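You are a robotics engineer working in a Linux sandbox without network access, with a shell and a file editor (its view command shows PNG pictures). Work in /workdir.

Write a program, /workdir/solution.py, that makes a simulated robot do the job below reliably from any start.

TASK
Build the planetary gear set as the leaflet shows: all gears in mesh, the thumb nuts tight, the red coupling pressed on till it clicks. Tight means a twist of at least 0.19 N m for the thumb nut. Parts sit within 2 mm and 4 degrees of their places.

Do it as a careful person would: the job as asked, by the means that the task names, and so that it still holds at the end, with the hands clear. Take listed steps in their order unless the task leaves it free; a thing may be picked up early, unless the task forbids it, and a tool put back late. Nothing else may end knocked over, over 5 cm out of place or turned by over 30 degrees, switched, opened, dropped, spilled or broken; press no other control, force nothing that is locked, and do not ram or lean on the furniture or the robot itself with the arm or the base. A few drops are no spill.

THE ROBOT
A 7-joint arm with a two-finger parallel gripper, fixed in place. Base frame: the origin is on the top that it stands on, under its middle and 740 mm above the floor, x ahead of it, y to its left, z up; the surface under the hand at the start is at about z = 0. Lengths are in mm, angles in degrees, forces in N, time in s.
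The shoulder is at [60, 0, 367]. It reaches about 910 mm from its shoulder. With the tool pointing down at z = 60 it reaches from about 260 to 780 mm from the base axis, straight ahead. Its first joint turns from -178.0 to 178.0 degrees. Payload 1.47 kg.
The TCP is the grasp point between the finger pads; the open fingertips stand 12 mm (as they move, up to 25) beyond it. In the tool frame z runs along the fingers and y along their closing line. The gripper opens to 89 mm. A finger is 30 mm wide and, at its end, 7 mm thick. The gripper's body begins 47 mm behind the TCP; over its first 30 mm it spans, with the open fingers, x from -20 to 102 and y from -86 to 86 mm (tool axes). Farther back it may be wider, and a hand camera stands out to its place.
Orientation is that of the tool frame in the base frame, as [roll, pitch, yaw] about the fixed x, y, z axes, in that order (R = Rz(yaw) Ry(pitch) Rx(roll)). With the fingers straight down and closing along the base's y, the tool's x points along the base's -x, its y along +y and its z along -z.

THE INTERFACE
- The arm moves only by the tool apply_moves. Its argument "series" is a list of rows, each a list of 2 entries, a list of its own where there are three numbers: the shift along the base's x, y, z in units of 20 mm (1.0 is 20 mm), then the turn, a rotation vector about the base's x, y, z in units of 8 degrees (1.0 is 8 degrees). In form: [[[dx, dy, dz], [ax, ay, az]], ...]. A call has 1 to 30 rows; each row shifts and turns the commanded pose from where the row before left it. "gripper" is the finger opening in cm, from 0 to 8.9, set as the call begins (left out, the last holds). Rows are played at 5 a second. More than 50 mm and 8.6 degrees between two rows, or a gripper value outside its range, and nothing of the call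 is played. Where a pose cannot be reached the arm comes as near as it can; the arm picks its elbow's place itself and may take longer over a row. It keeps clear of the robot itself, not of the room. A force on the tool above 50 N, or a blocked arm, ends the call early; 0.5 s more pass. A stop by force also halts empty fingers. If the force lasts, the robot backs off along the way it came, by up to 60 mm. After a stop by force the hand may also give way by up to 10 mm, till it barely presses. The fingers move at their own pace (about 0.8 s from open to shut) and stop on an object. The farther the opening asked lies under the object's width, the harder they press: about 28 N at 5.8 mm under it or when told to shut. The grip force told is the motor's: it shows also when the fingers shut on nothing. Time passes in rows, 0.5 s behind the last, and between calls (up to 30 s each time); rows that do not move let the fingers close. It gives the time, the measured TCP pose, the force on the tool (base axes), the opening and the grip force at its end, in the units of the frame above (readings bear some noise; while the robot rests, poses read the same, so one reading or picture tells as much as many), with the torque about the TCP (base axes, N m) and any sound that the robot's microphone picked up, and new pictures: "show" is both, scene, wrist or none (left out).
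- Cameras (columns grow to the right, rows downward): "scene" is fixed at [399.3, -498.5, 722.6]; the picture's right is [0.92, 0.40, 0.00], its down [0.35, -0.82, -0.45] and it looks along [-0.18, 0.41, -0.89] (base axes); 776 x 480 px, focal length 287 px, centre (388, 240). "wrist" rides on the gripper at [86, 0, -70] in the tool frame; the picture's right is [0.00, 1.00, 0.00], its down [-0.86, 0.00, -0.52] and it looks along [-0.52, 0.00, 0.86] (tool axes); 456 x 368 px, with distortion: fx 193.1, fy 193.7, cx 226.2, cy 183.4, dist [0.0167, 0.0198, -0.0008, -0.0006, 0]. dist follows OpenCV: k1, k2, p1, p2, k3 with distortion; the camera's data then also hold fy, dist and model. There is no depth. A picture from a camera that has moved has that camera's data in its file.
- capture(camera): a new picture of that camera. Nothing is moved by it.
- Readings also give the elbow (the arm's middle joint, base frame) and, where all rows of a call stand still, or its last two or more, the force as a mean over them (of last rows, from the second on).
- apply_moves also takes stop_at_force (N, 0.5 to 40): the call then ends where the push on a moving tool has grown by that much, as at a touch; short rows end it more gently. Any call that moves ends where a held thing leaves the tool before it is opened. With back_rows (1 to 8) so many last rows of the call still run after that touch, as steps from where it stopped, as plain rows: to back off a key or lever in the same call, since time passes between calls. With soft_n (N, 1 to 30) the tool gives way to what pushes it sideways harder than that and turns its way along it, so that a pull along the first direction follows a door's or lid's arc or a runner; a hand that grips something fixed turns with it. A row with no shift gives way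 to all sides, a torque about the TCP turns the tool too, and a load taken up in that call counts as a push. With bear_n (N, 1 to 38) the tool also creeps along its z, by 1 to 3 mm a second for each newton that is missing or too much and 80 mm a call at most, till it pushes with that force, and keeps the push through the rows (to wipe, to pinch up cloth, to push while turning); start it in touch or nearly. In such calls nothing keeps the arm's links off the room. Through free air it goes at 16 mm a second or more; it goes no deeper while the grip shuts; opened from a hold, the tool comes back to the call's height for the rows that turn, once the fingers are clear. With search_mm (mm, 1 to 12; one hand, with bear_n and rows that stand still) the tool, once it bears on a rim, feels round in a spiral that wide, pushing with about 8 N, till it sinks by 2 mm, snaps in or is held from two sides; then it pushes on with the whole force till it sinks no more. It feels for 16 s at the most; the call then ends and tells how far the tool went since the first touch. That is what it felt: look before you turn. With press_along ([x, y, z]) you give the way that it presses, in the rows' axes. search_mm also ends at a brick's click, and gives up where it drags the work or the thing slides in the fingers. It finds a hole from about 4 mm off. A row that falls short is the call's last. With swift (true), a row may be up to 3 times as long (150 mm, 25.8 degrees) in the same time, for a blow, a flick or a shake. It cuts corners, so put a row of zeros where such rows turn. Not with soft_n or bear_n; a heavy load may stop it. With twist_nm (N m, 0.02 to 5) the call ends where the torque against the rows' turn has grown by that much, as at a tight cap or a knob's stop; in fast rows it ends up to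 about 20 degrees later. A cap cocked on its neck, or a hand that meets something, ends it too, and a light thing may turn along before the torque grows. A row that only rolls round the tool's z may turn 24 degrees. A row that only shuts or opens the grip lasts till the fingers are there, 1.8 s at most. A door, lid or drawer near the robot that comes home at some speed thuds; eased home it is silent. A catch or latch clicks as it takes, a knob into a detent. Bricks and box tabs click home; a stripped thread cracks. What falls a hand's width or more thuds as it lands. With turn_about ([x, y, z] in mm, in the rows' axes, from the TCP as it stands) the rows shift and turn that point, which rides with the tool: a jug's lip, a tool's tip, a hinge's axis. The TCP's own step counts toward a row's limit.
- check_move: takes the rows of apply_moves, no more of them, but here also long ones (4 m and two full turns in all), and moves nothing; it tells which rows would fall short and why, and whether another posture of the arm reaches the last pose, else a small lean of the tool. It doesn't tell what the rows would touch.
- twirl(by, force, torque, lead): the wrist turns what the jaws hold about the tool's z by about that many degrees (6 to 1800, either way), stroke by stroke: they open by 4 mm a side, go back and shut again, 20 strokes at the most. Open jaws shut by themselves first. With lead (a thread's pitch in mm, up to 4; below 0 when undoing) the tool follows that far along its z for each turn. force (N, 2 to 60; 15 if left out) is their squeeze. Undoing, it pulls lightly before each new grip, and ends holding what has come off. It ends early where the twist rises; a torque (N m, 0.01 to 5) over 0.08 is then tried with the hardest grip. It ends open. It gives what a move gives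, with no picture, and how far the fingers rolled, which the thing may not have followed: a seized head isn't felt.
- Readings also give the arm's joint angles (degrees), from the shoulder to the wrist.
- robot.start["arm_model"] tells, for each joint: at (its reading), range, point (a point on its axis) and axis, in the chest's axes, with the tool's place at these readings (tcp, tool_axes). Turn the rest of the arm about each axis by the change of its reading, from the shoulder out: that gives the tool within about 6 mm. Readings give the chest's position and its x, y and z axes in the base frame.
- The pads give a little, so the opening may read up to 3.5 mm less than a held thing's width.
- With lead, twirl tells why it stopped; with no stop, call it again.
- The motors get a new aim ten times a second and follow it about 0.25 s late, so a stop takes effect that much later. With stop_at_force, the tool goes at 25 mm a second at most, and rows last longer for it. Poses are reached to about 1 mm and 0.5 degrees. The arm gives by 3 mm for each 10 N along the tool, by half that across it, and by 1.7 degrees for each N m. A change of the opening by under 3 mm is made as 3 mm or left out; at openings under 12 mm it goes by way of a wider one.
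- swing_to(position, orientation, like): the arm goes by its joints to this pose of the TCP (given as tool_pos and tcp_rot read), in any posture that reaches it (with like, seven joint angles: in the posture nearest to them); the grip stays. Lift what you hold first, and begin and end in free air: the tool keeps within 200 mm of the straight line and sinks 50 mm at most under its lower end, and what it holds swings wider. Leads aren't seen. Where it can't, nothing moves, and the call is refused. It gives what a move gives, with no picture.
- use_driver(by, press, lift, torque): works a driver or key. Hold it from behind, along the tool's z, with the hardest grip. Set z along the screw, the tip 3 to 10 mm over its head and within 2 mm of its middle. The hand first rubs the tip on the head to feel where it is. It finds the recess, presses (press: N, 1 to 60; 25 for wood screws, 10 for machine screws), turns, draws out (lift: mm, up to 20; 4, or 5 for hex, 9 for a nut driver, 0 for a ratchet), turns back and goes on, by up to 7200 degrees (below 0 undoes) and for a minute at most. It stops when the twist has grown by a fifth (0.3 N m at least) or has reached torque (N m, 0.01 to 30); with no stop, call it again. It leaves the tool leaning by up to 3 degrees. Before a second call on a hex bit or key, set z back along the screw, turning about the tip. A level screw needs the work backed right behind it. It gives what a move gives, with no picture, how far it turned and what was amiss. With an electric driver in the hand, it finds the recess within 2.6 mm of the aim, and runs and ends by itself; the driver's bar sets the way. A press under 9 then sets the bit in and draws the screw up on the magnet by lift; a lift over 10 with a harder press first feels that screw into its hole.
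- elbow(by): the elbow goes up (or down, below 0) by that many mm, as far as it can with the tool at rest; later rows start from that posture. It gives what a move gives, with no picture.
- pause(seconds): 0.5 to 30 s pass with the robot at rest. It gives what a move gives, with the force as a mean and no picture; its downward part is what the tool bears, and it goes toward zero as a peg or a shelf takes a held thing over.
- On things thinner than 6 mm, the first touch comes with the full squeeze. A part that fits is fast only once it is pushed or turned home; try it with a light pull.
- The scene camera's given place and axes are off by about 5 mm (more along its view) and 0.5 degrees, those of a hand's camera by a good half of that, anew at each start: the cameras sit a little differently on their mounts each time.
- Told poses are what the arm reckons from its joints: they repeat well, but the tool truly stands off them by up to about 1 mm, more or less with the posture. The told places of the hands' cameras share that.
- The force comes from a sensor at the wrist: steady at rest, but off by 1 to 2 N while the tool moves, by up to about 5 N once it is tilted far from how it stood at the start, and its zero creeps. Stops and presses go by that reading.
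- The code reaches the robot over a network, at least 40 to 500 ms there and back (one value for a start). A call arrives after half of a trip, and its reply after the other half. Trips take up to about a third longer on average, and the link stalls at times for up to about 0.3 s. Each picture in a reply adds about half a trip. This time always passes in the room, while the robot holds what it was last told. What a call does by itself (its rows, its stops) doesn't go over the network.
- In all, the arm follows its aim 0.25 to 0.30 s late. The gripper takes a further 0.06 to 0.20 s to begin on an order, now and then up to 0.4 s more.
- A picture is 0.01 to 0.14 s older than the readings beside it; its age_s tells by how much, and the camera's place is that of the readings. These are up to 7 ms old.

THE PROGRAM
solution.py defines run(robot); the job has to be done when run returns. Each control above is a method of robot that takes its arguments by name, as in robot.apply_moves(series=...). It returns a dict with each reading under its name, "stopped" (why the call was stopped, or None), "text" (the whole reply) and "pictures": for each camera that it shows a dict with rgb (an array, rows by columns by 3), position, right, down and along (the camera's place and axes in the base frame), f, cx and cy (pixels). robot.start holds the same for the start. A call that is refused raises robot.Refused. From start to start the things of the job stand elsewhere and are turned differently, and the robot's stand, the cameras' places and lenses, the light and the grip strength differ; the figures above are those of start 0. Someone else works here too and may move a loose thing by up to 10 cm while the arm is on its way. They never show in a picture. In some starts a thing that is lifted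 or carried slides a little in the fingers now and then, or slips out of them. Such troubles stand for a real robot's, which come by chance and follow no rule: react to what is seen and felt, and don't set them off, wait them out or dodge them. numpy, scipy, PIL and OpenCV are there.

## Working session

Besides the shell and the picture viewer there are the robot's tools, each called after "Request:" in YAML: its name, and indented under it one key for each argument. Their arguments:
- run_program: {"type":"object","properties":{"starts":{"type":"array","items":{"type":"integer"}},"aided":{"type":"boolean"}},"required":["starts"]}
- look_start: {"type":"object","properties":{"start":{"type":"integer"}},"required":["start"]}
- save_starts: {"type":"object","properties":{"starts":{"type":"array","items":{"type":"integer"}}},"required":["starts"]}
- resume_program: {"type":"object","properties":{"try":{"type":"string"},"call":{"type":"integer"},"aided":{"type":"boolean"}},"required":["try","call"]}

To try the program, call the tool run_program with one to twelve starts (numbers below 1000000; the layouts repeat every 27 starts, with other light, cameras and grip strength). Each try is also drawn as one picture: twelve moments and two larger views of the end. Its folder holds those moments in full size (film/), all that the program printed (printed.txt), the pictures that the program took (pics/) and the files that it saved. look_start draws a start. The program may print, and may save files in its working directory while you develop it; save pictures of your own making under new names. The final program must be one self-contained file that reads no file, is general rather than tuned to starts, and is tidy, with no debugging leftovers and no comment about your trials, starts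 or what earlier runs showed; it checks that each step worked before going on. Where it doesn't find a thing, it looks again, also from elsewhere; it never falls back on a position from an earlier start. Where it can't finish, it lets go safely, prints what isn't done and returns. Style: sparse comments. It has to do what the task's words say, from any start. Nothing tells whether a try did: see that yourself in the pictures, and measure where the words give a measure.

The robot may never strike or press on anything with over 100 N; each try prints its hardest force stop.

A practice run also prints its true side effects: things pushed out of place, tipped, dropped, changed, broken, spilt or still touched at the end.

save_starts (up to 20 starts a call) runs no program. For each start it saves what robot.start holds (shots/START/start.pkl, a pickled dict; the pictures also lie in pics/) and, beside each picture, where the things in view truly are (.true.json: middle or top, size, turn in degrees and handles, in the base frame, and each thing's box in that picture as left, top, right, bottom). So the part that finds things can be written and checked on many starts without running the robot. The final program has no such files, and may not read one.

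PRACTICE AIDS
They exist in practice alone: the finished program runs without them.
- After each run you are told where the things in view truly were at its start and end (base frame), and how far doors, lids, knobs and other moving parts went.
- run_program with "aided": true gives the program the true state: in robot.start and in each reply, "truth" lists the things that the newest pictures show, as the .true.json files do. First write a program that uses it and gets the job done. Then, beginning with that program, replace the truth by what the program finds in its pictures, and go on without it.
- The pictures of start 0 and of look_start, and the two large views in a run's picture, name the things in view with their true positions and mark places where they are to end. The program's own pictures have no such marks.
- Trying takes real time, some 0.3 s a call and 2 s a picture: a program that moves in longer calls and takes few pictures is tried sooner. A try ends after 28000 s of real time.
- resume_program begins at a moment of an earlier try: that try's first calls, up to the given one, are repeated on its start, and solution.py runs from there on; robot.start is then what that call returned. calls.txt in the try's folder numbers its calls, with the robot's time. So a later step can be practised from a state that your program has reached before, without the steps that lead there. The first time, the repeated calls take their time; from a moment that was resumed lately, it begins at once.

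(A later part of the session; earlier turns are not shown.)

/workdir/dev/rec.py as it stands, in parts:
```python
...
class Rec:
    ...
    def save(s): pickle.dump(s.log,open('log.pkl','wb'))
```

View /tmp/m.png

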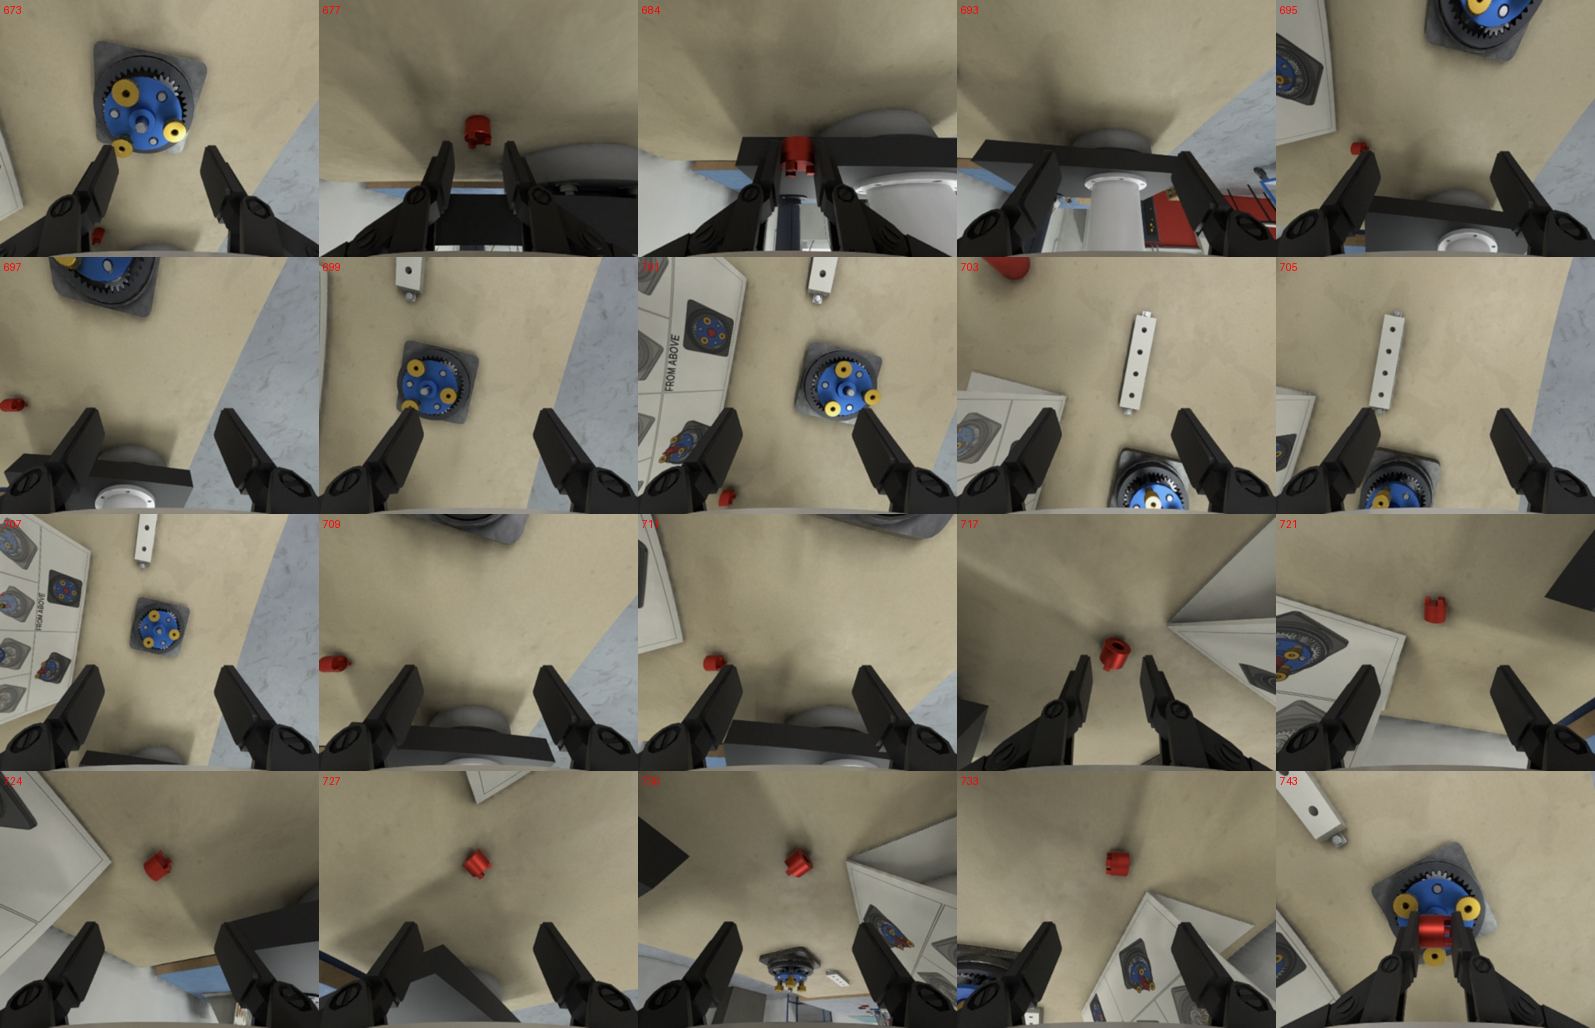

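```bash
cd /workdir; python3 - <<'E'
from PIL import Image, ImageDraw
ns=[743,745,759,772,783,785,794,807,810,813,816,819,822,832,835,852,863,874,877,880,883,886,889,899,922,925,928,931,934,937,947,970,976,982,992,999,1001,1014,1016,1028,1037,1039,1051,1058,1060,1072,1141,1148]
im=Image.new('RGB',(200*8,200*6))
for i,n in enumerate(ns):
    p=Image.open(f'runs/030_start1025/pics/{n:03d}_wrist.png').convert('RGB').crop((126,90,326,290))
    ImageDraw.Draw(p).text((4,4),str(n),fill=(255,255,0))
    im.paste(p,((i%8)*200,(i//8)*200))
im.save('/tmp/m.png')
E
grep -n "coupling" src/a_geom.py src/b_vision.py src/c_arm.py src/d_plan.py
```

```text
src/a_geom.py:260:    "coupling": turned([(14, 0, 19.8, RED, 1), (7, 19.8, 25.5, RED, 0)], 0, [], [circle(6, 0)], 1),
src/a_geom.py:271:COUNTS = {"ring": 1, "bush": 1, "pin": 3, "planet": 3, "sun": 1, "cover": 1, "nut": 3, "coupling": 1}
src/a_geom.py:279:         "coupling": [(0, 0), (180, 26), (90, 14)]}
src/d_plan.py:51:           "nut": (53, 60, 62.5, 70), "coupling": (69.3, 73, 76, 87)}
src/d_plan.py:198:           "nut": [(25, 13, 23.4), (14, 0, 12)], "coupling": [(28, 0, 19.6)]}
src/d_plan.py:201:         "sun": [(4.5, 0, 69), (16, 10, 24)], "cover": [(45, 0, 6)], "nut": [(7, 0, 24)], "coupling": [(13, 0, 26)]}
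src/d_plan.py:203:CLEAR = {"ring": 0.7, "bush": 8.5, "pin": 33, "planet": 15.4, "sun": 37, "cover": 9.6, "nut": 9, "coupling": 5}
src/d_plan.py:205:TIPPING = {"bush": 20, "planet": 25, "cover": 40, "nut": 10, "coupling": 25}
```

View /tmp/m.png

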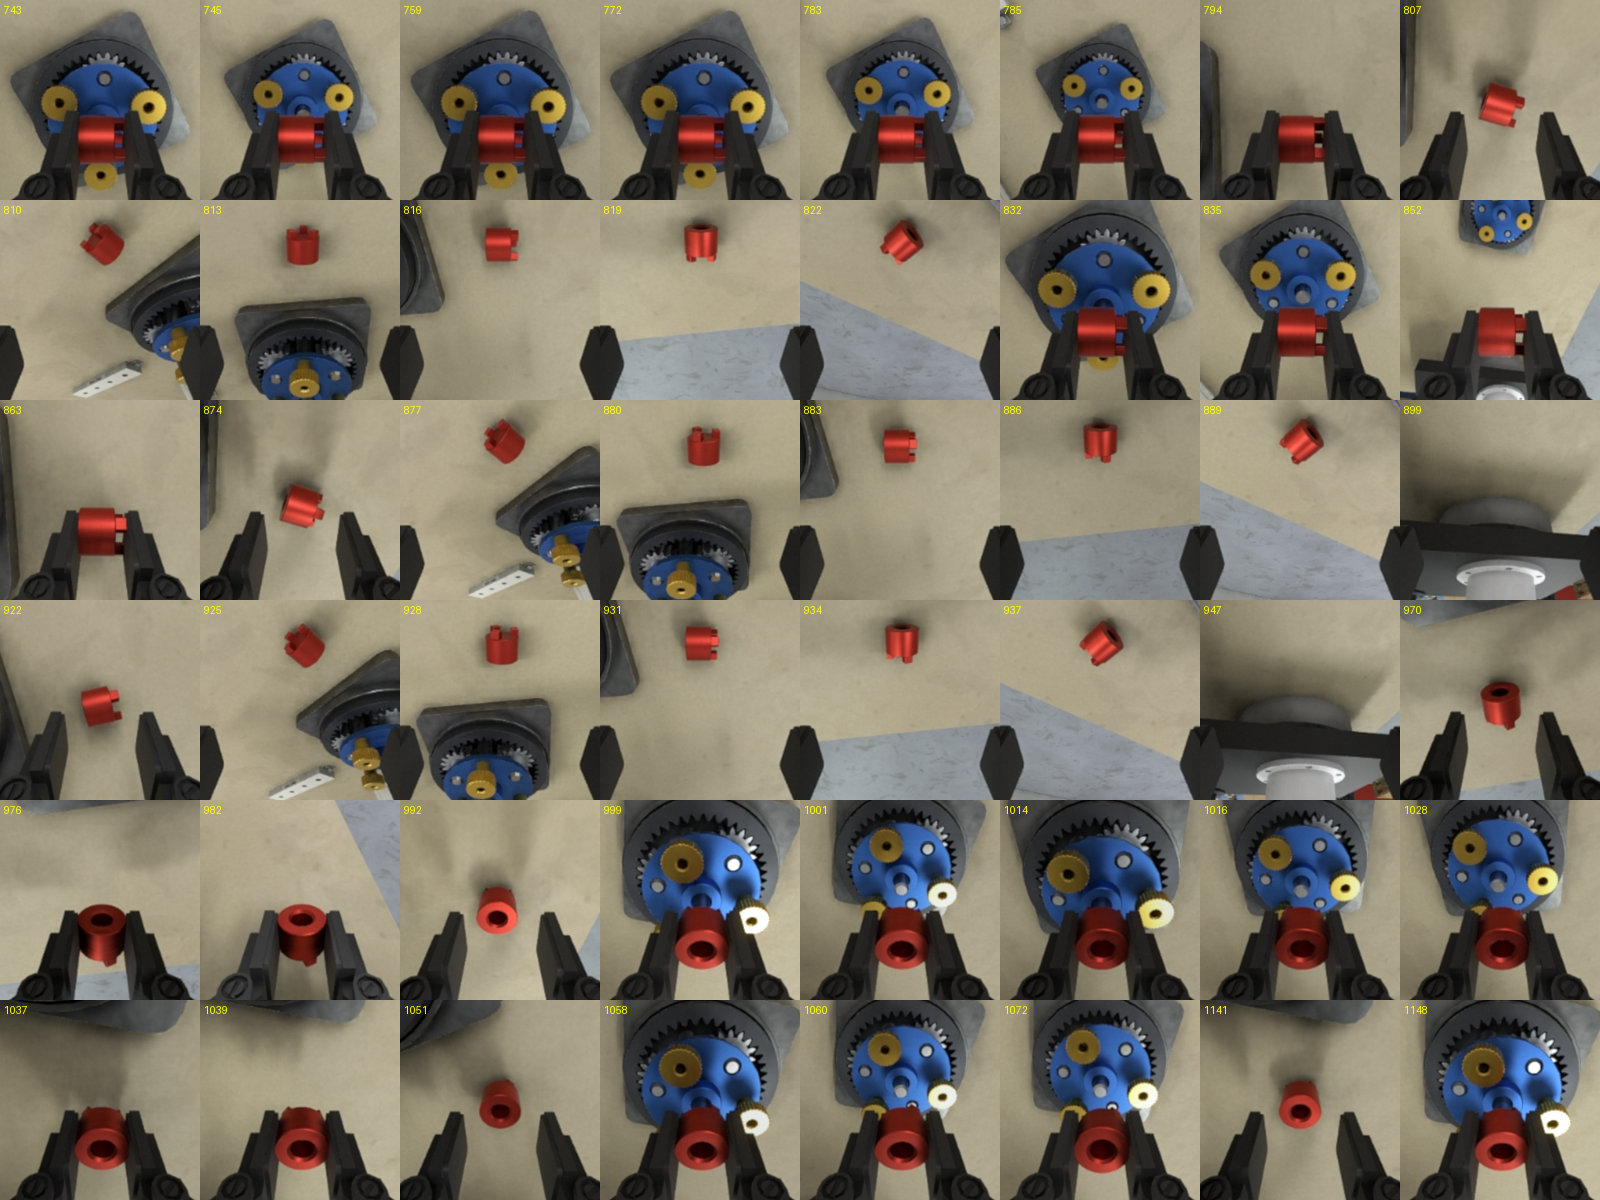

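```bash
cd /workdir; cat src/a_geom.py
```

```text
"""Builds the planetary gear set in the leaflet's order. Units: mm, degrees, N."""
from dataclasses import dataclass, field
from functools import cache, cached_property
from itertools import product

import cv2
import numpy as np
from scipy.spatial.transform import Rotation

RANDOM = np.random.default_rng(0)
EYE3 = np.eye(3)
UP = EYE3[2]


class Trouble(Exception):
    """A step did not work out."""


class Slip(Trouble):
    """A part has left the fingers."""


# A picture that shows too little can leave a fit with nothing to work on.
MISHAPS = (Trouble, ValueError, IndexError)


# ---------------------------------------------------------------- geometry

def turn(vector):
    return Rotation.from_rotvec(np.radians(vector)).as_matrix()


def turn_between(a, b):
    return np.degrees(Rotation.from_matrix(b @ a.T).as_rotvec())


def spin(angle):
    return turn([0, 0, angle])


def wrap(angle, period=360.0):
    return (angle + period / 2) % period - period / 2


def bearing(v):
    return float(np.degrees(np.arctan2(v[1], v[0])))


def polar(radius, angle, z=0.0):
    a = np.radians(angle)
    return np.stack(np.broadcast_arrays(radius * np.cos(a), radius * np.sin(a), z), -1)


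def unit(v):
    return v / (np.linalg.norm(v, axis=-1, keepdims=True) + 1e-12)


def level_gap(a, b):
    return np.linalg.norm((np.asarray(a) - b)[..., :2], axis=-1)


def ramp(x, zero, one):
    return np.clip((x - zero) / (one - zero), 0, 1).astype(np.float32)


def grid(*axes):
    return np.stack(np.meshgrid(*axes, indexing="ij"), -1).reshape(-1, len(axes)).astype(float)


def disc(radius, step):
    ticks = np.arange(-(radius // step), radius // step + 1) * step
    points = grid(ticks, ticks, [0])
    return points[np.linalg.norm(points, axis=1) <= radius + 1e-6]


def tilting(axis):
    """The shortest turn from upright to an axis."""
    return spin(bearing(axis)) @ turn([0, np.degrees(np.arccos(np.clip(axis[2], -1, 1))), 0]) @ spin(-bearing(axis))


def spread(rows, count):
    return rows[np.linspace(0, len(rows) - 1, count).astype(int)]


@dataclass
class Pose:
    p: np.ndarray
    R: np.ndarray = field(default_factory=lambda: EYE3)

    def __call__(self, points):
        return np.asarray(points, float) @ self.R.T + self.p

    def __matmul__(self, other):
        return Pose(self(other.p), self.R @ other.R)

    def inverse(self):
        return Pose(-self.p @ self.R, self.R.T)

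    def moved(self, shift=0.0, rotation=(0, 0, 0)):
        return Pose(self.p + shift, turn(rotation) @ self.R)

    @property
    def axis(self):
        return self.R[:, 2]

    @property
    def yaw(self):
        return bearing(self.R[:, 1]) - 90

    @property
    def lean(self):
        return float(np.degrees(np.arccos(np.clip(self.R[2, 2], -1, 1))))


# ---------------------------------------------------------------- the parts

STEEL, DARK, GOLD, BRONZE, RED, BLUE, BENCH = range(7)
FLOOR_Z, SEAT_Z, POST_Z, STUD_Z = 14.0, 21.5, 47.0, 65.0
# The robot's own pedestal (radius) and the plate on it.
PEDESTAL = 110.0
PLATE = grid(np.linspace(-137, 137, 35), np.linspace(-128, 213, 43), [65, 82, 100])
PIN_SPOTS = polar(33.75, np.array([90.0, 210.0, 330.0]))
POST_SPOTS = polar(36.0, np.array([30.0, 150.0, 270.0]))
TEETH = {"ring": 42, "planet": 15, "sun": 12}


def circle(radius, z, at=(0, 0, 0)):
    """Edge samples: rows of point and tangent."""
    angles = np.linspace(0, 360, int(np.clip(radius * 3, 20, 72)), endpoint=False)
    return np.hstack([polar(radius, angles, z) + at, polar(1.0, angles + 90)])


def flanks(count, z, profile):
    """Edge samples on tooth flanks; the profile lists radius and half width."""
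    profile = np.array(profile, float)
    one = np.c_[(profile[1:] + profile[:-1]) / 2, np.full(len(profile) - 1, z),
                unit(np.diff(profile, axis=0)), np.zeros(len(profile) - 1)]
    tooth = np.vstack([one, one * [1, -1, 1, 1, -1, 1]]).reshape(-1, 3)
    return np.vstack([(tooth @ spin(360 * k / count).T).reshape(-1, 6) for k in range(count)])


def ridges(count, radius, *heights):
    """Edge samples along the tips of teeth."""
    points = np.vstack([polar(radius, np.arange(count) * 360 / count, z) for z in heights])
    return np.hstack([points, np.tile(UP, (len(points), 1))])


def rectangle(x, y, z, corner):
    """Edge samples on a rectangle, from its half sizes."""
    sides = [np.array([[a, along, z, 0, 1, 0] for along in np.linspace(corner - b, b - corner, b // 5)])
             for a, b in ((x, y), (y, x)) * 2]
    return np.vstack([(side.reshape(-1, 3) @ spin(90 * k).T).reshape(-1, 6) for k, side in enumerate(sides)])


class Shape:
    """Upright cylinders (x, y, radius, bottom, top, bore, colour, smooth), sharp edges,
    edges that show only from the side or below, and other shapes that stand in front."""

    def __init__(self, solids, edges, under=(), screens=()):
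        self.solids = np.array(solids, float).reshape(-1, 8)
        self.edges, self.under, self.screens = np.vstack(edges), under, screens
        self.radius = float((np.hypot(*self.solids[:, :2].T) + self.solids[:, 2]).max())
        self.height = float(self.solids[:, 4].max())

    def plus(self, other, pose):
        solids = other.solids.copy()
        solids[:, :2] = pose(solids[:, :3] * [1, 1, 0])[:, :2]
        solids[:, 3:5] += pose.p[2]
        edges = np.hstack([pose(other.edges[:, :3]), other.edges[:, 3:] @ pose.R.T])
        return Shape(np.vstack([self.solids, solids]), [self.edges, edges])

    def behind(self, other, pose):
        """This shape, partly hidden by another whose own edges do not count."""
        return Shape(self.solids, [self.edges], self.under, [*self.screens, (other, pose)])

    def cast(self, eye, rays):
        """First hit of each ray: how far along it, which solid, and the normal there."""
        x, y, radius, bottom, top, bore = self.solids.T[:6, :, None]
        ox, oy = eye[0] - x, eye[1] - y
        dx, dy, dz = rays.T
        dz = np.where(abs(dz) < 1e-9, 1e-9, dz)
        a, b = dx * dx + dy * dy + 1e-12, ox * dx + oy * dy

        def crossing(r):
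            square_root = np.sqrt(np.maximum(b * b - a * (ox * ox + oy * oy - r * r), 0))
            return (-b - square_root) / a, (-b + square_root) / a

        (near, far), (bore_near, bore_far) = crossing(radius), crossing(bore)
        low, high = (bottom - eye[2]) / dz, (top - eye[2]) / dz
        cap = np.minimum(low, high)
        enter, leave = np.maximum(near, cap), np.minimum(far, np.maximum(low, high))
        inside = (bore_near < enter) & (enter < bore_far)
        enter = np.where(inside, bore_far, enter)
        enter = np.where(enter < leave, enter, np.inf)
        which, each = enter.argmin(0), np.arange(len(rays))
        depth = enter[which, each]
        t = np.where(np.isfinite(depth), depth, 0)
        normal = unit(np.c_[ox[which, 0] + t * dx, oy[which, 0] + t * dy, 0 * t])
        on_cap = depth == cap[which, each]
        normal[on_cap] = -np.sign(dz[on_cap, None]) * UP
        normal[inside[which, each]] = 0
        return depth, which, normal

    def outline(self, eye):
        """The edges and flank contours that an eye (in the shape's frame) sees."""
        rows = [self.edges] + [edges for edges in self.under if eye[2] < edges[0, 2] + 0.45 * np.hypot(*eye[:2])]
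        for x, y, radius, bottom, top, _, _, smooth in self.solids:
            away = eye[:2] - (x, y)
            if smooth and np.hypot(*away) > 1.5 * radius:
                half = np.degrees(np.arccos(radius / np.hypot(*away)))
                steep = np.hypot(*away) / np.linalg.norm([*away, eye[2] - top])
                heights = np.linspace(bottom, top, int((top - bottom) * steep / 1.5) + 2)[1:-1]
                for side in (-half, half):
                    points = polar(radius, bearing(away) + side, heights) + (x, y, 0)
                    rows.append(np.hstack([points, np.tile(UP, (len(points), 1))]))
        rows = np.vstack(rows)
        rays = rows[:, :3] - eye
        depths = [self.cast(eye, rays)[0]]
        depths += [other.cast(pose.inverse()(eye), rays @ pose.R)[0] for other, pose in self.screens]
        return rows[np.min(depths, 0) > 1 - 0.8 / np.linalg.norm(rays, axis=1)]

    @cached_property
    def skin(self):
        """Points spread over the surface."""
        points = [self.edges[:, :3]]
        for x, y, radius, bottom, top, bore in self.solids[:, :6]:
            inner = bore if bore > 20 else 0
            rounds = [(radius, z) for z in np.linspace(bottom, top, int((top - bottom) / 4) + 2)]
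            rounds += [(r, z) for r in np.arange(inner, radius, 6) for z in (bottom, top)]
            points += [polar(r, np.linspace(0, 360, int(np.clip(r * 3, 1, 90)), endpoint=False), z) + (x, y, 0)
                       for r, z in rounds]
        return np.vstack(points)


def turned(steps, bore=0.0, edges=(), under=(), bevel=0.0):
    """A round part from its steps (radius, bottom, top, colour, smooth); its foot may have a bevel."""
    rims = [circle(r, max(z, bevel)) for r, bottom, top, _, smooth in steps if smooth for z in (bottom, top)]
    return Shape([(0, 0, r, max(bottom, bevel / 2), top, bore, colour, smooth)
                  for r, bottom, top, colour, smooth in steps], rims + list(edges), under)


PLANET_TOOTH = [(16.2, 1.9), (18.6, 1.6), (21, 0.5)]
SUN_TOOTH = [(12.4, 1.9), (14.8, 1.7), (17.2, 0.5)]
SHAPES = {
    "ring": turned([(64.8, 0, 14, DARK, 1)], 55.5, [flanks(42, 14, [(51, 3.0), (55, 0.9)])]),
    "bush": turned([(8.9, 0, 7.5, BRONZE, 1), (12, 7.5, 14.4, BRONZE, 1)], 6,
                   [circle(4.6, 13.5)], [circle(4.6, 0)], 1.2),
    "pin": turned([(4.6, 0, 9, STEEL, 0), (10, 9, 16.2, STEEL, 1), (6, 16.2, 48, STEEL, 1),
                   (4.4, 48, 50, STEEL, 0)], 0, [circle(4.2, 50)]),
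    "planet": turned([(17.5, 0, 14, STEEL, 0), (11, 14, 24.6, STEEL, 1)], 7,
                     [circle(6, 23.8), flanks(15, 14, PLANET_TOOTH)],
                     [circle(6, 0), flanks(15, 0, PLANET_TOOTH), ridges(15, 21, 3, 7, 11)]),
    "sun": turned([(4.5, 0, 10, STEEL, 1), (14.5, 10, 24, DARK, 0), (6, 24, 67.5, STEEL, 1),
                   (4.6, 67.5, 69, STEEL, 0)], 0, [flanks(12, 24, SUN_TOOTH)],
                  [flanks(12, 10, SUN_TOOTH), ridges(12, 17.3, 13, 17, 21)], 0.8),
    "cover": turned([(45.6, 0, 6, BLUE, 1), (15, 6, 17.6, BLUE, 1)], 7,
                    [circle(6.1, 16.8)] + [circle(6.4, 6, at) for at in PIN_SPOTS]
                    + [circle(3.5, 6, at) for at in POST_SPOTS]),
    "nut": turned([(7, 0, 13, GOLD, 1), (12.4, 13, 23.4, GOLD, 1)], 4, [circle(2.6, 22.5)], [circle(2.8, 0)], 0.8),
    "coupling": turned([(14, 0, 19.8, RED, 1), (7, 19.8, 25.5, RED, 0)], 0, [], [circle(6, 0)], 1),
    "carrier": Shape(
        [(0, 0, 72, 0, FLOOR_Z, 0, DARK, 0), (0, 0, 70, FLOOR_Z, SEAT_Z, 57, DARK, 0),
         (0, 0, 70, SEAT_Z, 25.5, 66.5, DARK, 0)]
        + [(*at[:2], 7.9, FLOOR_Z, POST_Z, 0, DARK, 1) for at in POST_SPOTS]
        + [(*at[:2], 3, POST_Z, STUD_Z, 0, STEEL, 0) for at in POST_SPOTS],
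        [rectangle(72, 72, FLOOR_Z, 14), circle(9.05, FLOOR_Z), circle(57, SEAT_Z)]
        + [circle(4.87, FLOOR_Z, at) for at in PIN_SPOTS]
        + [circle(7.7, POST_Z, at) for at in POST_SPOTS]),
    "rack": Shape([(x, 0, 19.5, 0, 14, 0, STEEL, 0) for x in range(-75, 76, 15)], [rectangle(95, 20, 14, 1)]),
}
COUNTS = {"ring": 1, "bush": 1, "pin": 3, "planet": 3, "sun": 1, "cover": 1, "nut": 3, "coupling": 1}
STEPS = [(kind, index) for kind, count in COUNTS.items() for index in range(count)]
# The turn after which a part looks the same.
PERIODS = {"ring": 360 / 42, "planet": 24.0, "sun": 30.0, "cover": 120.0, "carrier": 360.0}
# How a part can rest on the bench: the lean of its axis and the height of its foot's middle.
RESTS = {"ring": [(0, 0)], "cover": [(0, 0)], "bush": [(0, 0), (180, 15), (90, 12), (70, 8.5)],
         "pin": [(0, 0), (97, 11.5)], "planet": [(0, 0), (180, 25), (90, 21), (130, 24)],
         "sun": [(0, 0), (0, 5), (104, 22.3)], "nut": [(0, 0), (180, 24), (90, 12.5), (68, 6.5)],
         "coupling": [(0, 0), (180, 26), (90, 14)]}


@dataclass(eq=False)
class Thing:
    kind: str
    pose: Pose
    score: float = 0.0
    stray: bool = False

    @property
    def shape(self):
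        return SHAPES[self.kind]

    @property
    def middle(self):
        return self.pose([0, 0, min(self.shape.height / 2, 25)])

    @property
    def upright(self):
        return self.pose.lean < 30

    @property
    def lying(self):
        return 30 <= self.pose.lean < 160

    @property
    def skin(self):
        return self.pose(self.shape.skin)

    def gaps(self, points):
        """The distances of points from the cylinder around the part."""
        local, half = self.pose.inverse()(points), self.shape.height / 2
        beside = np.hypot(*local[:, :2].T) - np.hypot(*self.shape.skin[:, :2].T).max()
        return np.hypot(np.maximum(beside, 0), np.maximum(abs(local[:, 2] - half) - half, 0))

    def settled(self):
        """The part after it has tipped over its lowest point into the nearest rest."""
        lean, foot = min(RESTS[self.kind], key=lambda rest: abs(rest[0] - self.pose.lean))
        pivot = self.skin[self.skin[:, 2].argmin()]
        tipping = turn(polar(lean - self.pose.lean, bearing(self.pose.axis) + 90))
        pose = Pose(pivot, tipping) @ self.pose.moved(-pivot)
        return Thing(self.kind, Pose(pose.p * (1, 1, 0) + UP * foot, pose.R), 1.2)
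```

```bash
cd /workdir; cat src/b_vision.py
```

```text
# ---------------------------------------------------------------- vision

def tip_reach(opening):
    """How far the fingertips stand beyond the TCP."""
    return float(np.sqrt(55.0 ** 2 - (opening / 2 - 9) ** 2) - 30)


def finger_boxes(opening, pad=0.0):
    """Corners of the fingers and their knuckles, in the tool frame."""
    y, z = opening / 2, tip_reach(opening)
    boxes = []
    for side in (-1, 1):
        for slices in ([(15, y, y + 7, z), (16, y, y + 13, z - 42)],
                       [(16, y, y + 20, z - 40), (20, y, y + 25, z - 52), (20, y + 10, 88, -50)]):
            boxes.append(np.array([[sx * (half + pad), side * edge, height + pad]
                                   for half, inner, outer, height in slices for sx in (-1, 1)
                                   for edge in (inner - pad, outer + pad)]))
    return boxes


class View:
    """A picture with its camera; tool and opening are given for the hand's camera."""

    def __init__(self, picture, mount=None, tool=None, opening=None):
        self.rgb = np.asarray(picture["rgb"])
        u, _, vt = np.linalg.svd(np.array([picture[k] for k in ("right", "down", "along")], float).T)
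        self.told = Pose(np.array(picture["position"], float), u @ vt)
        self.focal = np.array([picture["f"], picture.get("fy", picture["f"])])
        self.centre = np.array([picture["cx"], picture["cy"]])
        self.dist = np.array(picture.get("dist", np.zeros(5)), float)
        self.tool, self.opening = tool, opening
        self.remount(np.zeros(6) if mount is None else mount)

    def remount(self, mount):
        self.camera = self.told @ Pose(mount[:3], turn(mount[3:]))
        self.eye = self.camera.p

    def pixel(self, points):
        q = (points - self.eye) @ self.camera.R
        depth = np.maximum(q[..., 2], 1e-3)
        x, y = np.clip(q[..., 0] / depth, -3, 3), np.clip(q[..., 1] / depth, -3, 3)
        k1, k2, p1, p2, k3 = self.dist
        r = x * x + y * y
        gain = 1 + r * (k1 + r * (k2 + r * k3))
        bent = np.stack([x * gain + 2 * p1 * x * y + p2 * (r + 2 * x * x),
                         y * gain + 2 * p2 * x * y + p1 * (r + 2 * y * y)], -1)
        return bent * self.focal + self.centre

    @staticmethod
    def sample(image, pixels):
        flat = pixels.reshape(-1, 2).astype(np.float32)
        padded = np.vstack([flat, np.zeros((1024 - len(flat) % 1024, 2), np.float32)])
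        out = cv2.remap(image, padded.reshape(-1, 1024, 2), None, cv2.INTER_LINEAR)
        return out.reshape(len(padded), -1)[:len(flat)].reshape(pixels.shape[:-1] + image.shape[2:])

    @cached_property
    def clear(self):
        """1 where the hand is not in the picture."""
        mask = np.zeros(self.rgb.shape[:2], np.uint8)
        mask[3:-3, 3:-3] = 1
        if self.tool is not None:
            body = grid([21], [-60, 0, 60], [-47, -62])
            for box in finger_boxes(self.opening, 0.8) + [body]:
                hull = cv2.convexHull(self.pixel(self.tool(box)).round().astype(np.int32))
                cv2.fillConvexPoly(mask, hull, 0)
            mask[int(self.pixel(self.tool([20, 0, -47]))[1]) - 10:] = 0
        return mask.astype(np.float32)

    @cached_property
    def tones(self):
        return cv2.GaussianBlur(np.sqrt(self.rgb.astype(np.float32) / 255), (0, 0), 0.6)

    @cached_property
    def colours(self):
        """How much each pixel looks like each material, judged against the bench's own colour."""
        r, g, b = cv2.split(cv2.GaussianBlur(self.rgb.astype(np.float32), (0, 0), 0.7) + 4)
        light, red, warm = np.log((r + g + b) / 3), np.log(r / g), np.log((r + g) / 2 / b)
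        lit = (light > np.log(55)) & (self.clear > 0)
        # The bench is the warmest of the picture's large even areas.
        counts, bins = np.histogram(warm[lit & (abs(red - 0.08) < 0.15)], 80, (-0.15, 0.65))
        counts = np.convolve(counts, np.ones(7), "same")
        peaks = [k for k in range(80) if counts[k] == counts[max(k - 5, 0):k + 6].max()
                 and counts[k] >= 0.2 * counts.max()]
        bench = lit & (abs(warm - bins[peaks[-1]]) < 0.06)
        if bench.sum() < 200:
            return np.zeros((7,) + light.shape, np.float32)
        weight = bench.astype(np.float32)

        def beside(image):
            blur = lambda a: cv2.blur(cv2.blur(a, (31, 31)), (31, 31))
            return image - (blur(image * weight) + 0.02 * np.median(image[bench])) / (blur(weight) + 0.02)

        light, red, warm = beside(light), beside(red), beside(warm)
        blue = ramp(warm, -0.5, -0.75)
        vivid = ramp(warm, 0.12, 0.3)
        is_red = ramp(red, 0.55, 0.8)
        orange = ramp(red / np.maximum(warm, 0.1), 0.27, 0.42)
        dull = (1 - blue) * (1 - is_red) * (1 - vivid)
        grey = np.maximum(ramp(warm, -0.05, -0.13), ramp(light, -0.7, -1.0))
        glare = ramp(light, 0.25, 0.45)
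        return np.stack([
            dull * np.maximum(grey, glare), dull * grey * ramp(light, -0.05, -0.35),
            np.maximum(vivid * (1 - orange) * (1 - is_red), 0.7 * glare),
            np.maximum(vivid * orange * (1 - is_red), 0.7 * glare), is_red, blue,
            dull * (1 - np.maximum(grey, glare))]) * self.clear

    def looks_down_on(self, point):
        """Whether the sight is steep enough for the bench to be all around a part."""
        return unit(point - self.eye)[2] < -0.4

    def hide(self, points):
        """Leaves a convex thing out of the picture."""
        local = self.camera.inverse()(points)
        points = points[np.hypot(*local[:, :2].T) < 1.8 * local[:, 2]]
        if len(points):
            colours = self.colours
            cv2.fillConvexPoly(self.clear, cv2.convexHull(self.pixel(points).round().astype(np.int32)), 0)
            colours *= self.clear

    def edges(self, shape, pose):
        """The shape's visible edge points, with their pixels and normals in the picture."""
        rows = shape.outline(pose.inverse()(self.eye))
        points = pose(rows[:, :3])
        pixels = self.pixel(points)
        along = unit(self.pixel(points + 0.1 * rows[:, 3:] @ pose.R.T) - pixels)
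        seen = self.sample(self.clear, pixels) > 0.99
        return points[seen], pixels[seen], along[seen][:, ::-1] * (1, -1)

    def sharpness(self, pixels, normals):
        """Contrast across an edge less the contrast along it, from 0 to 1."""
        step = lambda d: np.linalg.norm(
            self.sample(self.tones, pixels + d) - self.sample(self.tones, pixels - d), axis=-1)
        contrast = np.maximum(step(0.8 * normals) - step(0.8 * normals[..., ::-1] * (1, -1)), 0)
        return contrast / (contrast + 0.05)

    def snap(self, pixels, normals, span):
        """Offsets along the normals to the nearest strong edges, and how far to trust them."""
        steps = np.arange(-span - 0.75, span + 0.76, 0.25)
        tones = self.sample(self.tones, pixels[:, None] + steps[:, None] * normals[:, None])
        slope, steps = np.linalg.norm(tones[:, 4:] - tones[:, :-4], axis=2), steps[2:-2]
        before, middle, after = slope[:, :-2], slope[:, 1:-1], slope[:, 2:]
        peaks = middle * ((middle >= before) & (middle > after))
        best = (peaks * np.exp(-0.7 * (steps[1:-1] / span) ** 2)).argmax(1)
        a, b, c, peak = (m[np.arange(len(best)), best] for m in (before, middle, after, peaks))
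        fine = np.clip((a - c) / np.minimum(a - 2 * b + c, -1e-9) / 8, -0.25, 0.25)
        return steps[1:-1][best] + fine, peak ** 2 / (peak ** 2 + 0.04 ** 2)


def edge_scores(views, shape, pose, shifts=np.zeros((1, 3)), least=25):
    total, count = np.zeros(len(shifts)), 0
    for view in views:
        points, _, normals = view.edges(shape, pose)
        pixels = view.pixel(points + shifts[:, None])
        total += (view.sharpness(pixels, normals) * view.sample(view.clear, pixels)).sum(1)
        count += len(points)
    return total / max(count, least)


def edge_search(views, shape, poses, shifts):
    scores = np.array([edge_scores(views, shape, pose, shifts) for pose in poses])
    i, j = np.unravel_index(scores.argmax(), scores.shape)
    return poses[i].moved(shifts[j])


def robust_step(slopes, offsets, trust, span, prior):
    """One weighted Gauss-Newton step for unknowns that are scaled to unit uncertainty."""
    step = np.zeros(len(prior))
    for _ in range(4):
        weight = trust / (1 + ((offsets - slopes @ step) / (span / 3)) ** 2)
        step = np.linalg.solve((slopes.T * weight) @ slopes + np.eye(len(prior)),
                               (slopes.T * weight) @ offsets - prior)
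    return step


def edge_fit(views, shape, pose, freedom, spans=(3, 2, 1.5, 1.5), pivot=(0, 0, 0)):
    """Draws a shape onto its edges. Freedom lists the likely shifts and turns, in rows of six."""
    freedom = np.array(freedom, float)
    lift = Pose(np.array(pivot, float))
    total = np.zeros(len(freedom))
    for span in spans:
        slopes, offsets, trust = [], [], []
        for view in views:
            points, pixels, normals = view.edges(shape, pose)
            arms = points - pose(lift.p)
            slopes.append(np.array([
                ((view.pixel(points + 0.01 * (f[:3] + np.cross(np.radians(f[3:]), arms))) - pixels)
                 * normals).sum(1) * 100 for f in freedom]).T)
            offset, weight = view.snap(pixels, normals, span)
            offsets.append(offset)
            trust.append(weight)
        step = robust_step(np.vstack(slopes), np.hstack(offsets), np.hstack(trust), span, total)
        total += step
        change = step @ freedom
        pose = (pose @ lift).moved(change[:3], change[3:]) @ lift.inverse()
    return pose


def freedom(x=0.0, y=0.0, z=0.0, roll=0.0, pitch=0.0, yaw=0.0, axes=EYE3):
    rows = np.diag([x, y, z, roll, pitch, yaw])
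    return (rows[rows.any(1)].reshape(-1, 3) @ axes.T).reshape(-1, 6)


def fit_mount(views, pose):
    """Finds how the hand's camera really sits, from pictures of the bare carrier."""
    shape = SHAPES["carrier"]
    scale = np.array([3, 3, 3, 0.4, 0.4, 0.4, 20, 20, 20])
    placed = lambda v: pose.moved([v[6], v[7], 0], [0, 0, v[8]])
    total = np.zeros(9)
    for span in (30, 4, 3, 2, 1.5, 1.5):
        slopes, offsets, trust = [], [], []
        for view in views:
            view.remount((total * scale)[:6])
            points, pixels, normals = view.edges(shape, placed(total * scale))
            points = placed(total * scale).inverse()(points)
            if total.any():
                offset, weight = view.snap(pixels, normals, span)
            else:
                alone = edge_search([view], shape, [pose], disc(18, 1.5))
                alone = edge_fit([view], shape, alone, freedom(3, 3, 3, yaw=3))
                offset, weight = ((view.pixel(alone(points)) - pixels) * normals).sum(1), np.ones(len(points))
            columns = []
            for nudged in (total + 0.01 * np.eye(9)) * scale:
                view.remount(nudged[:6])
                columns.append(((view.pixel(placed(nudged)(points)) - pixels) * normals).sum(1) * 100)
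            slopes.append(np.array(columns).T)
            offsets.append(offset)
            trust.append(weight)
        total += robust_step(np.vstack(slopes), np.hstack(offsets), np.hstack(trust), span, total)
    for view in views:
        view.remount((total * scale)[:6])
    return edge_scores(views, shape, placed(total * scale))[0], (total * scale)[:6], placed(total * scale)


def colour_scores(views, shape, pose, shifts):
    """How well each solid shows its colour, and how little of it there is all around."""
    centre = pose([0, 0, shape.height / 2])
    half = np.hypot(shape.radius, shape.height / 2) + 9
    ticks = np.linspace(-half, half, 45)
    band = np.ones((2 * int(round(2.5 / (ticks[1] - ticks[0]))) + 1,) * 2, np.uint8)
    band = band if band.size > 1 else np.ones((3, 3), np.uint8)
    local = pose.inverse()
    total, weights = np.zeros(len(shifts)), np.zeros(len(shifts))
    for view in views:
        distance = np.linalg.norm(centre - view.eye)
        sight = (centre - view.eye) / distance
        if not view.looks_down_on(centre) or view.sample(view.clear, view.pixel(centre)) < 0.5:
            continue
        right = unit(np.cross(sight, [0.01, 0.02, 1]))
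        points = centre + grid(ticks, ticks) @ np.array([right, np.cross(sight, right)])
        depth, which, normal = shape.cast(local(view.eye), (points - view.eye) @ pose.R)
        hit = np.isfinite(depth)
        grown = cv2.dilate(hit.reshape(45, 45).astype(np.uint8), band)
        around = (cv2.dilate(grown, band) > grown).ravel()
        colour = shape.solids[which, 6].astype(int)
        rise = (normal @ pose.R.T)[:, 2]
        # Steep steel faces mirror the bench.
        solid = hit & normal.any(1) & ((rise > 0.5) | (colour != STEEL))
        if not solid.any():
            continue
        slide = (view.pixel(centre + shifts) - view.pixel(centre))[:, None]

        def share(image, chosen):
            pixels = view.pixel(points[chosen]) + slide
            seen = view.sample(view.clear, pixels).sum(1)
            return view.sample(image, pixels).sum(1) / np.maximum(seen, 1), seen / chosen.sum()

        inside, area = 0.0, 0.0
        for k in np.unique(which[solid]):
            chosen = solid & (which == k)
            value, seen = share(view.colours[int(shape.solids[k, 6])], chosen)
            inside, area = inside + value * seen * chosen.sum() ** 0.5, area + seen * chosen.sum() ** 0.5
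        outside, seen = share(view.colours[np.bincount(colour[solid]).argmax()], around)
        weight = seen ** 3 / distance ** 2
        total += weight * (inside / np.maximum(area, 1e-6) - outside * (1 + (20 < pose.lean < 160)))
        weights += weight
    return total / (weights + 0.15 / 300 ** 2)


def bench_share(views, points, colour=BENCH):
    """In what share of the views that show them the points have this colour behind them."""
    shown, seen = np.zeros(len(points)), np.zeros(len(points))
    for view in views:
        pixels = view.pixel(points)
        weight = (np.maximum(view.eye[2] - points[:, 2], 0) / np.linalg.norm(view.eye - points, axis=1)) ** 3
        shown += weight * view.sample(view.colours[colour], pixels)
        seen += weight * view.sample(view.clear, pixels)
    return shown / (seen + 1e-3), seen


def best_fit(views, kind, spot, lean, foot):
    """The place and heading near a spot at which a part's colours fit best."""
    shape, shifts = SHAPES[kind], disc(21 if lean % 180 else 9, 3)
    poses = [Pose(UP * foot, spin(heading) @ turn([0, lean, 0]))
             for heading in (np.arange(0, 360, 20) if lean % 180 else [0])]
    poses = [pose.moved((spot - Thing(kind, pose).middle) * (1, 1, 0)) for pose in poses]
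    scores = np.array([colour_scores(views, shape, pose, shifts) for pose in poses])
    i, j = np.unravel_index(scores.argmax(), scores.shape)
    pose, shifts = poses[i].moved(shifts[j]), disc(3, 1)
    scores = colour_scores(views, shape, pose, shifts)
    return Thing(kind, pose.moved(shifts[scores.argmax()]), float(scores.max()))


def plan_peaks(views, colour, z, radius, centre, half, bore):
    """Spots where a disc of this colour at this height stands out from its surroundings."""
    step = 3.0 if radius < 30 else 5.0
    ticks = np.arange(-half, half, step)
    points = grid(ticks + centre[0], ticks + centre[1], [z])
    share, _ = bench_share(views, points, colour)
    reach = np.arange(-((radius + 16) // step), (radius + 16) // step + 1) * step
    r = np.hypot(*np.meshgrid(reach, reach))
    inner = (r <= radius) & (r >= bore)
    outer = ((r > radius + 6) & (r < radius + 16)) | (r < bore - 6)
    response = cv2.filter2D(share.reshape(len(ticks), -1), -1, inner / inner.sum() - outer / outer.sum())
    peaks = np.flatnonzero((response == cv2.dilate(response, np.ones((9, 9), np.uint8))) & (response > 0.12))
    return points[peaks[np.argsort(-response.ravel()[peaks])]] * (1, 1, 0)


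def detect(views, kind, centre, plausible):
    """Rated candidates for a kind of part on the bench, in each way that it can rest."""
    solids = SHAPES[kind].solids
    _, _, radius, _, top, bore, colour, _ = solids[solids[:, 2].argmax()]
    spots = [spot for spot in plan_peaks(views, int(colour), top, radius, centre, 520, bore * (bore > 20))
             if plausible(spot, radius)][:8 + 4 * COUNTS[kind]]
    found = []
    for lean, foot in RESTS[kind]:
        fits = [best_fit(nearest(views, spot), kind, spot, lean, foot) for spot in spots]
        fits = sorted((fit for fit in fits if fit.score > 0.3), key=lambda fit: -fit.score)
        found += [appraise(nearest(views, fit.middle), fit, 2.5) for fit in fits[:COUNTS[kind] + 3]]
    return found


def nearest(views, point):
    showing = [view for view in views if view.sample(view.clear, view.pixel(point)) > 0.5]
    return sorted(showing, key=lambda view: np.linalg.norm(view.eye - point))[:4]


def spun(pose, angles):
    return [pose @ Pose(np.zeros(3), spin(angle)) for angle in angles]


def appraise(views, thing, reach):
    """Draws a resting part onto its edges and rates it by both its edges and its colours."""
    if not views:
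        return Thing(thing.kind, thing.pose)
    shape, period, middle = thing.shape, PERIODS.get(thing.kind), thing.middle
    poses = spun(thing.pose, np.arange(0, period, min(period / 8, 4)) if period else [0])
    if thing.lying:
        poses = [Pose(middle, spin(a)) @ pose.moved(-middle) for pose in poses[::2] for a in (-10, -5, 0, 5, 10)]
    pose = edge_search(views, shape, poses, disc(reach, max(reach / 6, 0.75)))
    pose = edge_fit(views, shape, pose, freedom(1.5, 1.5, yaw=3 if thing.lying or period else 0),
                    (2, 1.5, 1.5), thing.pose.inverse()(middle))
    score = edge_scores(views, shape, pose) + colour_scores(views, shape, pose, np.zeros((1, 3)))
    return Thing(thing.kind, pose, float(score[0]))


def hold_fits(view, held):
    """Three guesses at a held part's pose in the tool frame: near the last one, slid, and also swivelled."""
    tool, shape, pose = view.tool, held.shape, view.tool @ held.pose
    axes = spin(bearing(tool.R[:, 1]) + 90)
    pivot = held.pose.inverse()([0, 0, 18])
    shifts = lambda along, z: grid(np.arange(-along, along + 0.5), [-1, 0, 1], z) @ axes.T

    def swivelled(poses, angles, axis):
        centre = pose(pivot)
        return [Pose(centre, turn(tool.R[:, axis] * angle)) @ each.moved(-centre) for each in poses for angle in angles]

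    if held.kind == "ring":
        # The pads settle between its teeth, and its far side droops.
        free = freedom(1, 0.5, 0.4, 1.5, 1.5, 1, axes)
        drooping = swivelled(spun(pose, np.arange(-4.2, 4.3, 1.05)), (-3, -1.5, 0, 1.5, 3), 0)
        pose = edge_search([view], shape, drooping, shifts(4, [0]))
    else:
        pivot = UP * np.clip(pivot[2], 0, shape.height)
        free = freedom(0.7, 0.6, 0.5, 0.5, 1.5, 2 * (held.kind in PERIODS), axes)
        free = free if pose.lean < 20 else free[:5]
    slid = [edge_search([view], shape, swivelled([pose], angles, 1), shifts(1, np.arange(-14, 2)))
            for angles in ([0], range(-24, 25, 4))]
    return [tool.inverse() @ edge_fit([view], shape, start, free * (1, 1, gain, 1, 1, 1), pivot=pivot)
            for start, gain in zip([pose, *slid], (1, 3, 3))]


# How many guesses are kept, how much the edges are blurred and how far the guesses are then varied.
HUNT_ROUNDS = [(4000, 2.5, 2.5), (2000, 2.5, 2), (1000, 2, 1.6), (600, 1.6, 1.3),
               (300, 1.3, 1), (150, 1, 0.7), (100, 1, 0)]


def strange_edges(view, known):
    """The edges that the known things do not explain, as vectors of twice their normal's angle."""
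    gx, gy = (cv2.Sobel(view.tones, -1, k, 1 - k) / 8 for k in (1, 0))
    doubled = np.dstack([(gx * gx - gy * gy).sum(2), (2 * gx * gy).sum(2)])
    weight = cv2.erode(view.clear, np.ones((3, 3)))
    for thing in known:
        _, pixels, normals = view.edges(among(thing, known), thing.pose)
        ends = pixels[:, None] + normals[:, None, ::-1] * [[2.5, -2.5], [-2.5, 2.5]]
        cv2.polylines(weight, (16 * ends).round().astype(np.int32), False, 0.3, 2, shift=4)
    return doubled * (weight / (np.linalg.norm(doubled, axis=2) + 0.025 ** 2))[..., None]


def among(thing, known):
    """A thing's shape, partly hidden by its neighbours."""
    shape = thing.shape
    for other in known:
        if other is not thing and level_gap(other.middle, thing.middle) < 130:
            shape = shape.behind(other.shape, thing.pose.inverse() @ other.pose)
    return shape


class Hunt:
    """Finds a part that has come to rest anyhow near a spot, by sifting and varying random poses."""

    def __init__(self, views, kind, spot, known):
        self.views, self.kind, self.spot = views, kind, spot * (1, 1, 0)
        self.known = [thing for thing in known if level_gap(thing.middle, spot) < 260]
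        for view in views:
            view.hide(PLATE + (4, 0, -3))
        self.edges = [strange_edges(view, self.known) for view in views]
        shape = SHAPES[kind]
        self.middle = UP * shape.height / 2
        self.core = spread(shape.skin, 41) - self.middle
        colour = int(shape.solids[shape.solids[:, 2].argmax(), 6])
        self.colours = [view.colours[colour] if colour > DARK else view.clear - view.colours[BENCH] for view in views]
        eyes = self.middle + polar(180, np.arange(0, 181, 10))[:, [1, 2, 0]]
        self.outlines = np.array([spread(shape.outline(eye), 41) for eye in eyes]) - [*self.middle, 0, 0, 0]
        eye, ticks = self.spot + UP * 1e4, np.arange(-200, 200, 2.0)
        rays = grid(ticks, ticks, [-1e4])
        depths = [thing.shape.cast(thing.pose.inverse()(eye), rays @ thing.pose.R)[0] for thing in self.known]
        relief = 1e4 * (1 - np.min(depths + [np.ones(len(rays))], 0)).reshape(len(ticks), -1)
        self.relief = cv2.erode(relief.astype(np.float32), np.ones((3, 3)))

    @staticmethod
    def frames(axes, toward):
        across = unit(toward - (toward * axes).sum(1, keepdims=True) * axes)
        return np.stack([across, np.cross(axes, across), axes], 1)

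    def sunk(self, middles, axes):
        """How deep these poses lie in the bench or the known things."""
        points = self.core @ self.frames(axes, UP) + middles[:, None]
        return (View.sample(self.relief, (points - self.spot)[..., 1::-1] / 2 + 100) - points[..., 2]).max(1)

    def rate(self, middles, axes, fields):
        scores = np.zeros(len(middles))
        for view, doubled, colour in zip(self.views, fields, self.colours):
            toward = unit(view.eye - middles)
            frames = self.frames(axes, toward)
            angles = np.degrees(np.arccos(np.clip((toward * axes).sum(1), -1, 1)))
            rows = self.outlines[np.rint(angles / 10).astype(int)]
            points = rows[..., :3] @ frames + middles[:, None]
            pixels = view.pixel(points)
            x, y = np.moveaxis(view.pixel(points + 0.1 * rows[..., 3:] @ frames) - pixels, -1, 0)
            a, b = np.moveaxis(view.sample(doubled, pixels), -1, 0)
            scores += ((a * (y * y - x * x) - 2 * b * x * y) / (x * x + y * y + 1e-9)).mean(1)
            scores += 0.3 * view.sample(colour, view.pixel(self.core[::4] @ frames + middles[:, None])).mean(1)
        sunk = self.sunk(middles, axes)
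        faults = 0.15 * (ramp(sunk, 2, 8) + ramp(sunk, -16, -26)) + self.ruled_out(middles, axes)
        return scores / len(self.views) - faults

    def ruled_out(self, middles, axes):
        """Poses inside a known part of the same kind or the robot's pedestal, and those of a wide part upside down."""
        taken = [thing.gaps(middles) == 0 for thing in self.known if thing.kind == self.kind]
        taken += [level_gap(middles, 0) < PEDESTAL + 6]
        return np.any(taken + [(axes[:, 2] < 0) & (self.kind in ("ring", "cover"))], 0)

    def guesses(self):
        count = 160000
        middles = self.spot + polar(110 * RANDOM.random(count) ** 0.75, 360 * RANDOM.random(count))
        axes = unit(RANDOM.normal(size=(count, 3)) + 1.5 * UP * (self.kind in ("ring", "cover")))
        middles[:, 2] += self.sunk(middles, axes) + np.maximum(RANDOM.uniform(-20, 15, count), 0)
        middles, axes = middles[:, None], axes[:, None]
        for keep, blur, step in HUNT_ROUNDS:
            fields = [cv2.GaussianBlur(edges, (0, 0), blur) * (1 + blur ** 2) ** 0.5 for edges in self.edges]
            fields = [each / np.maximum(np.linalg.norm(each, axis=2, keepdims=True), 1) for each in fields]
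            chunks = zip(*(np.array_split(each.reshape(-1, 3), 40) for each in (middles, axes)))
            scores = np.hstack([self.rate(*chunk, fields) for chunk in chunks]).reshape(len(middles), -1)
            best = np.argsort(-scores.max(1))[:keep]
            middles, axes = (each[best, scores[best].argmax(1), None] for each in (middles, axes))
            noise = step * RANDOM.normal(size=(2, keep, min(24000 // keep, 60), 3))
            noise[:, :, :2] = 0
            middles, axes = middles + noise[0], unit(axes + noise[1] / np.linalg.norm(self.core, axis=1).max())
            axes[:, 1::6] *= -1
        return middles[:, 0], axes[:, 0]

    def refine(self, middle, axis):
        pose = Pose(middle, tilting(axis)) @ Pose(-self.middle)
        shape, period = among(Thing(self.kind, pose), self.known), PERIODS.get(self.kind)
        turns = np.arange(0, period, min(period / 8, 4)) if period else [0]
        pose = edge_search(self.views, shape, spun(pose, turns), grid(*[(-1, 0, 1)] * 3))
        pose = edge_fit(self.views, shape, pose, freedom(1, 1, 1, 3, 3, 2 * bool(period), pose.R),
                        (2, 1.5, 1.5), self.middle)
        thing = Thing(self.kind, pose, stray=True)
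        whole = sum(len(view.edges(thing.shape, pose)[0]) for view in self.views)
        scores = edge_scores(self.views, among(thing, self.known), pose, least=25 + 0.6 * whole)
        thing.score = float((scores - self.ruled_out(pose([self.middle]), pose.axis[None]))[0])
        return thing

    def best(self):
        distinct = []
        for middle, axis in zip(*self.guesses()):
            if all(np.linalg.norm(middle - other) > 4 or axis @ way < 0.94 for other, way in distinct):
                distinct.append((middle, axis))
        return max((self.refine(*guess) for guess in distinct[:10]), key=lambda thing: thing.score)


def carrier_spot(view):
    """The likeliest place of a large dark thing with bench around it."""
    ticks, reach = np.arange(-800, 800, 8.0), np.arange(-128, 129, 8.0)
    points, r = grid(ticks, ticks, [10]), np.hypot(*np.meshgrid(reach, reach))
    pixels = view.pixel(points)

    def share(colour, zone, least):
        mean = lambda image: cv2.filter2D(view.sample(image, pixels).reshape(len(ticks), -1), -1, zone / zone.sum())
        return (mean(view.colours[colour]) / np.maximum(mean(view.clear), least)).ravel()

    scores = share(DARK, r < 68, 0.7) * share(BENCH, (r > 100) & (r < 128), 0.6)
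    scores *= abs(np.hypot(*points[:, :2].T) - 540) < 240
    return points[scores.argmax()] * (1, 1, 0)


def carrier_guess(view):
    """How well the carrier's edges fit at its likeliest place, and its pose there."""
    shape = SHAPES["carrier"]
    pose = edge_search([view], shape, spun(Pose(carrier_spot(view)), range(0, 360, 10)), disc(24, 4))
    pose = edge_fit([view], shape, pose, freedom(3, 3, 3, yaw=3))
    return edge_scores([view], shape, pose, least=300)[0], Pose(pose.p * (1, 1, 0), pose.R)
```

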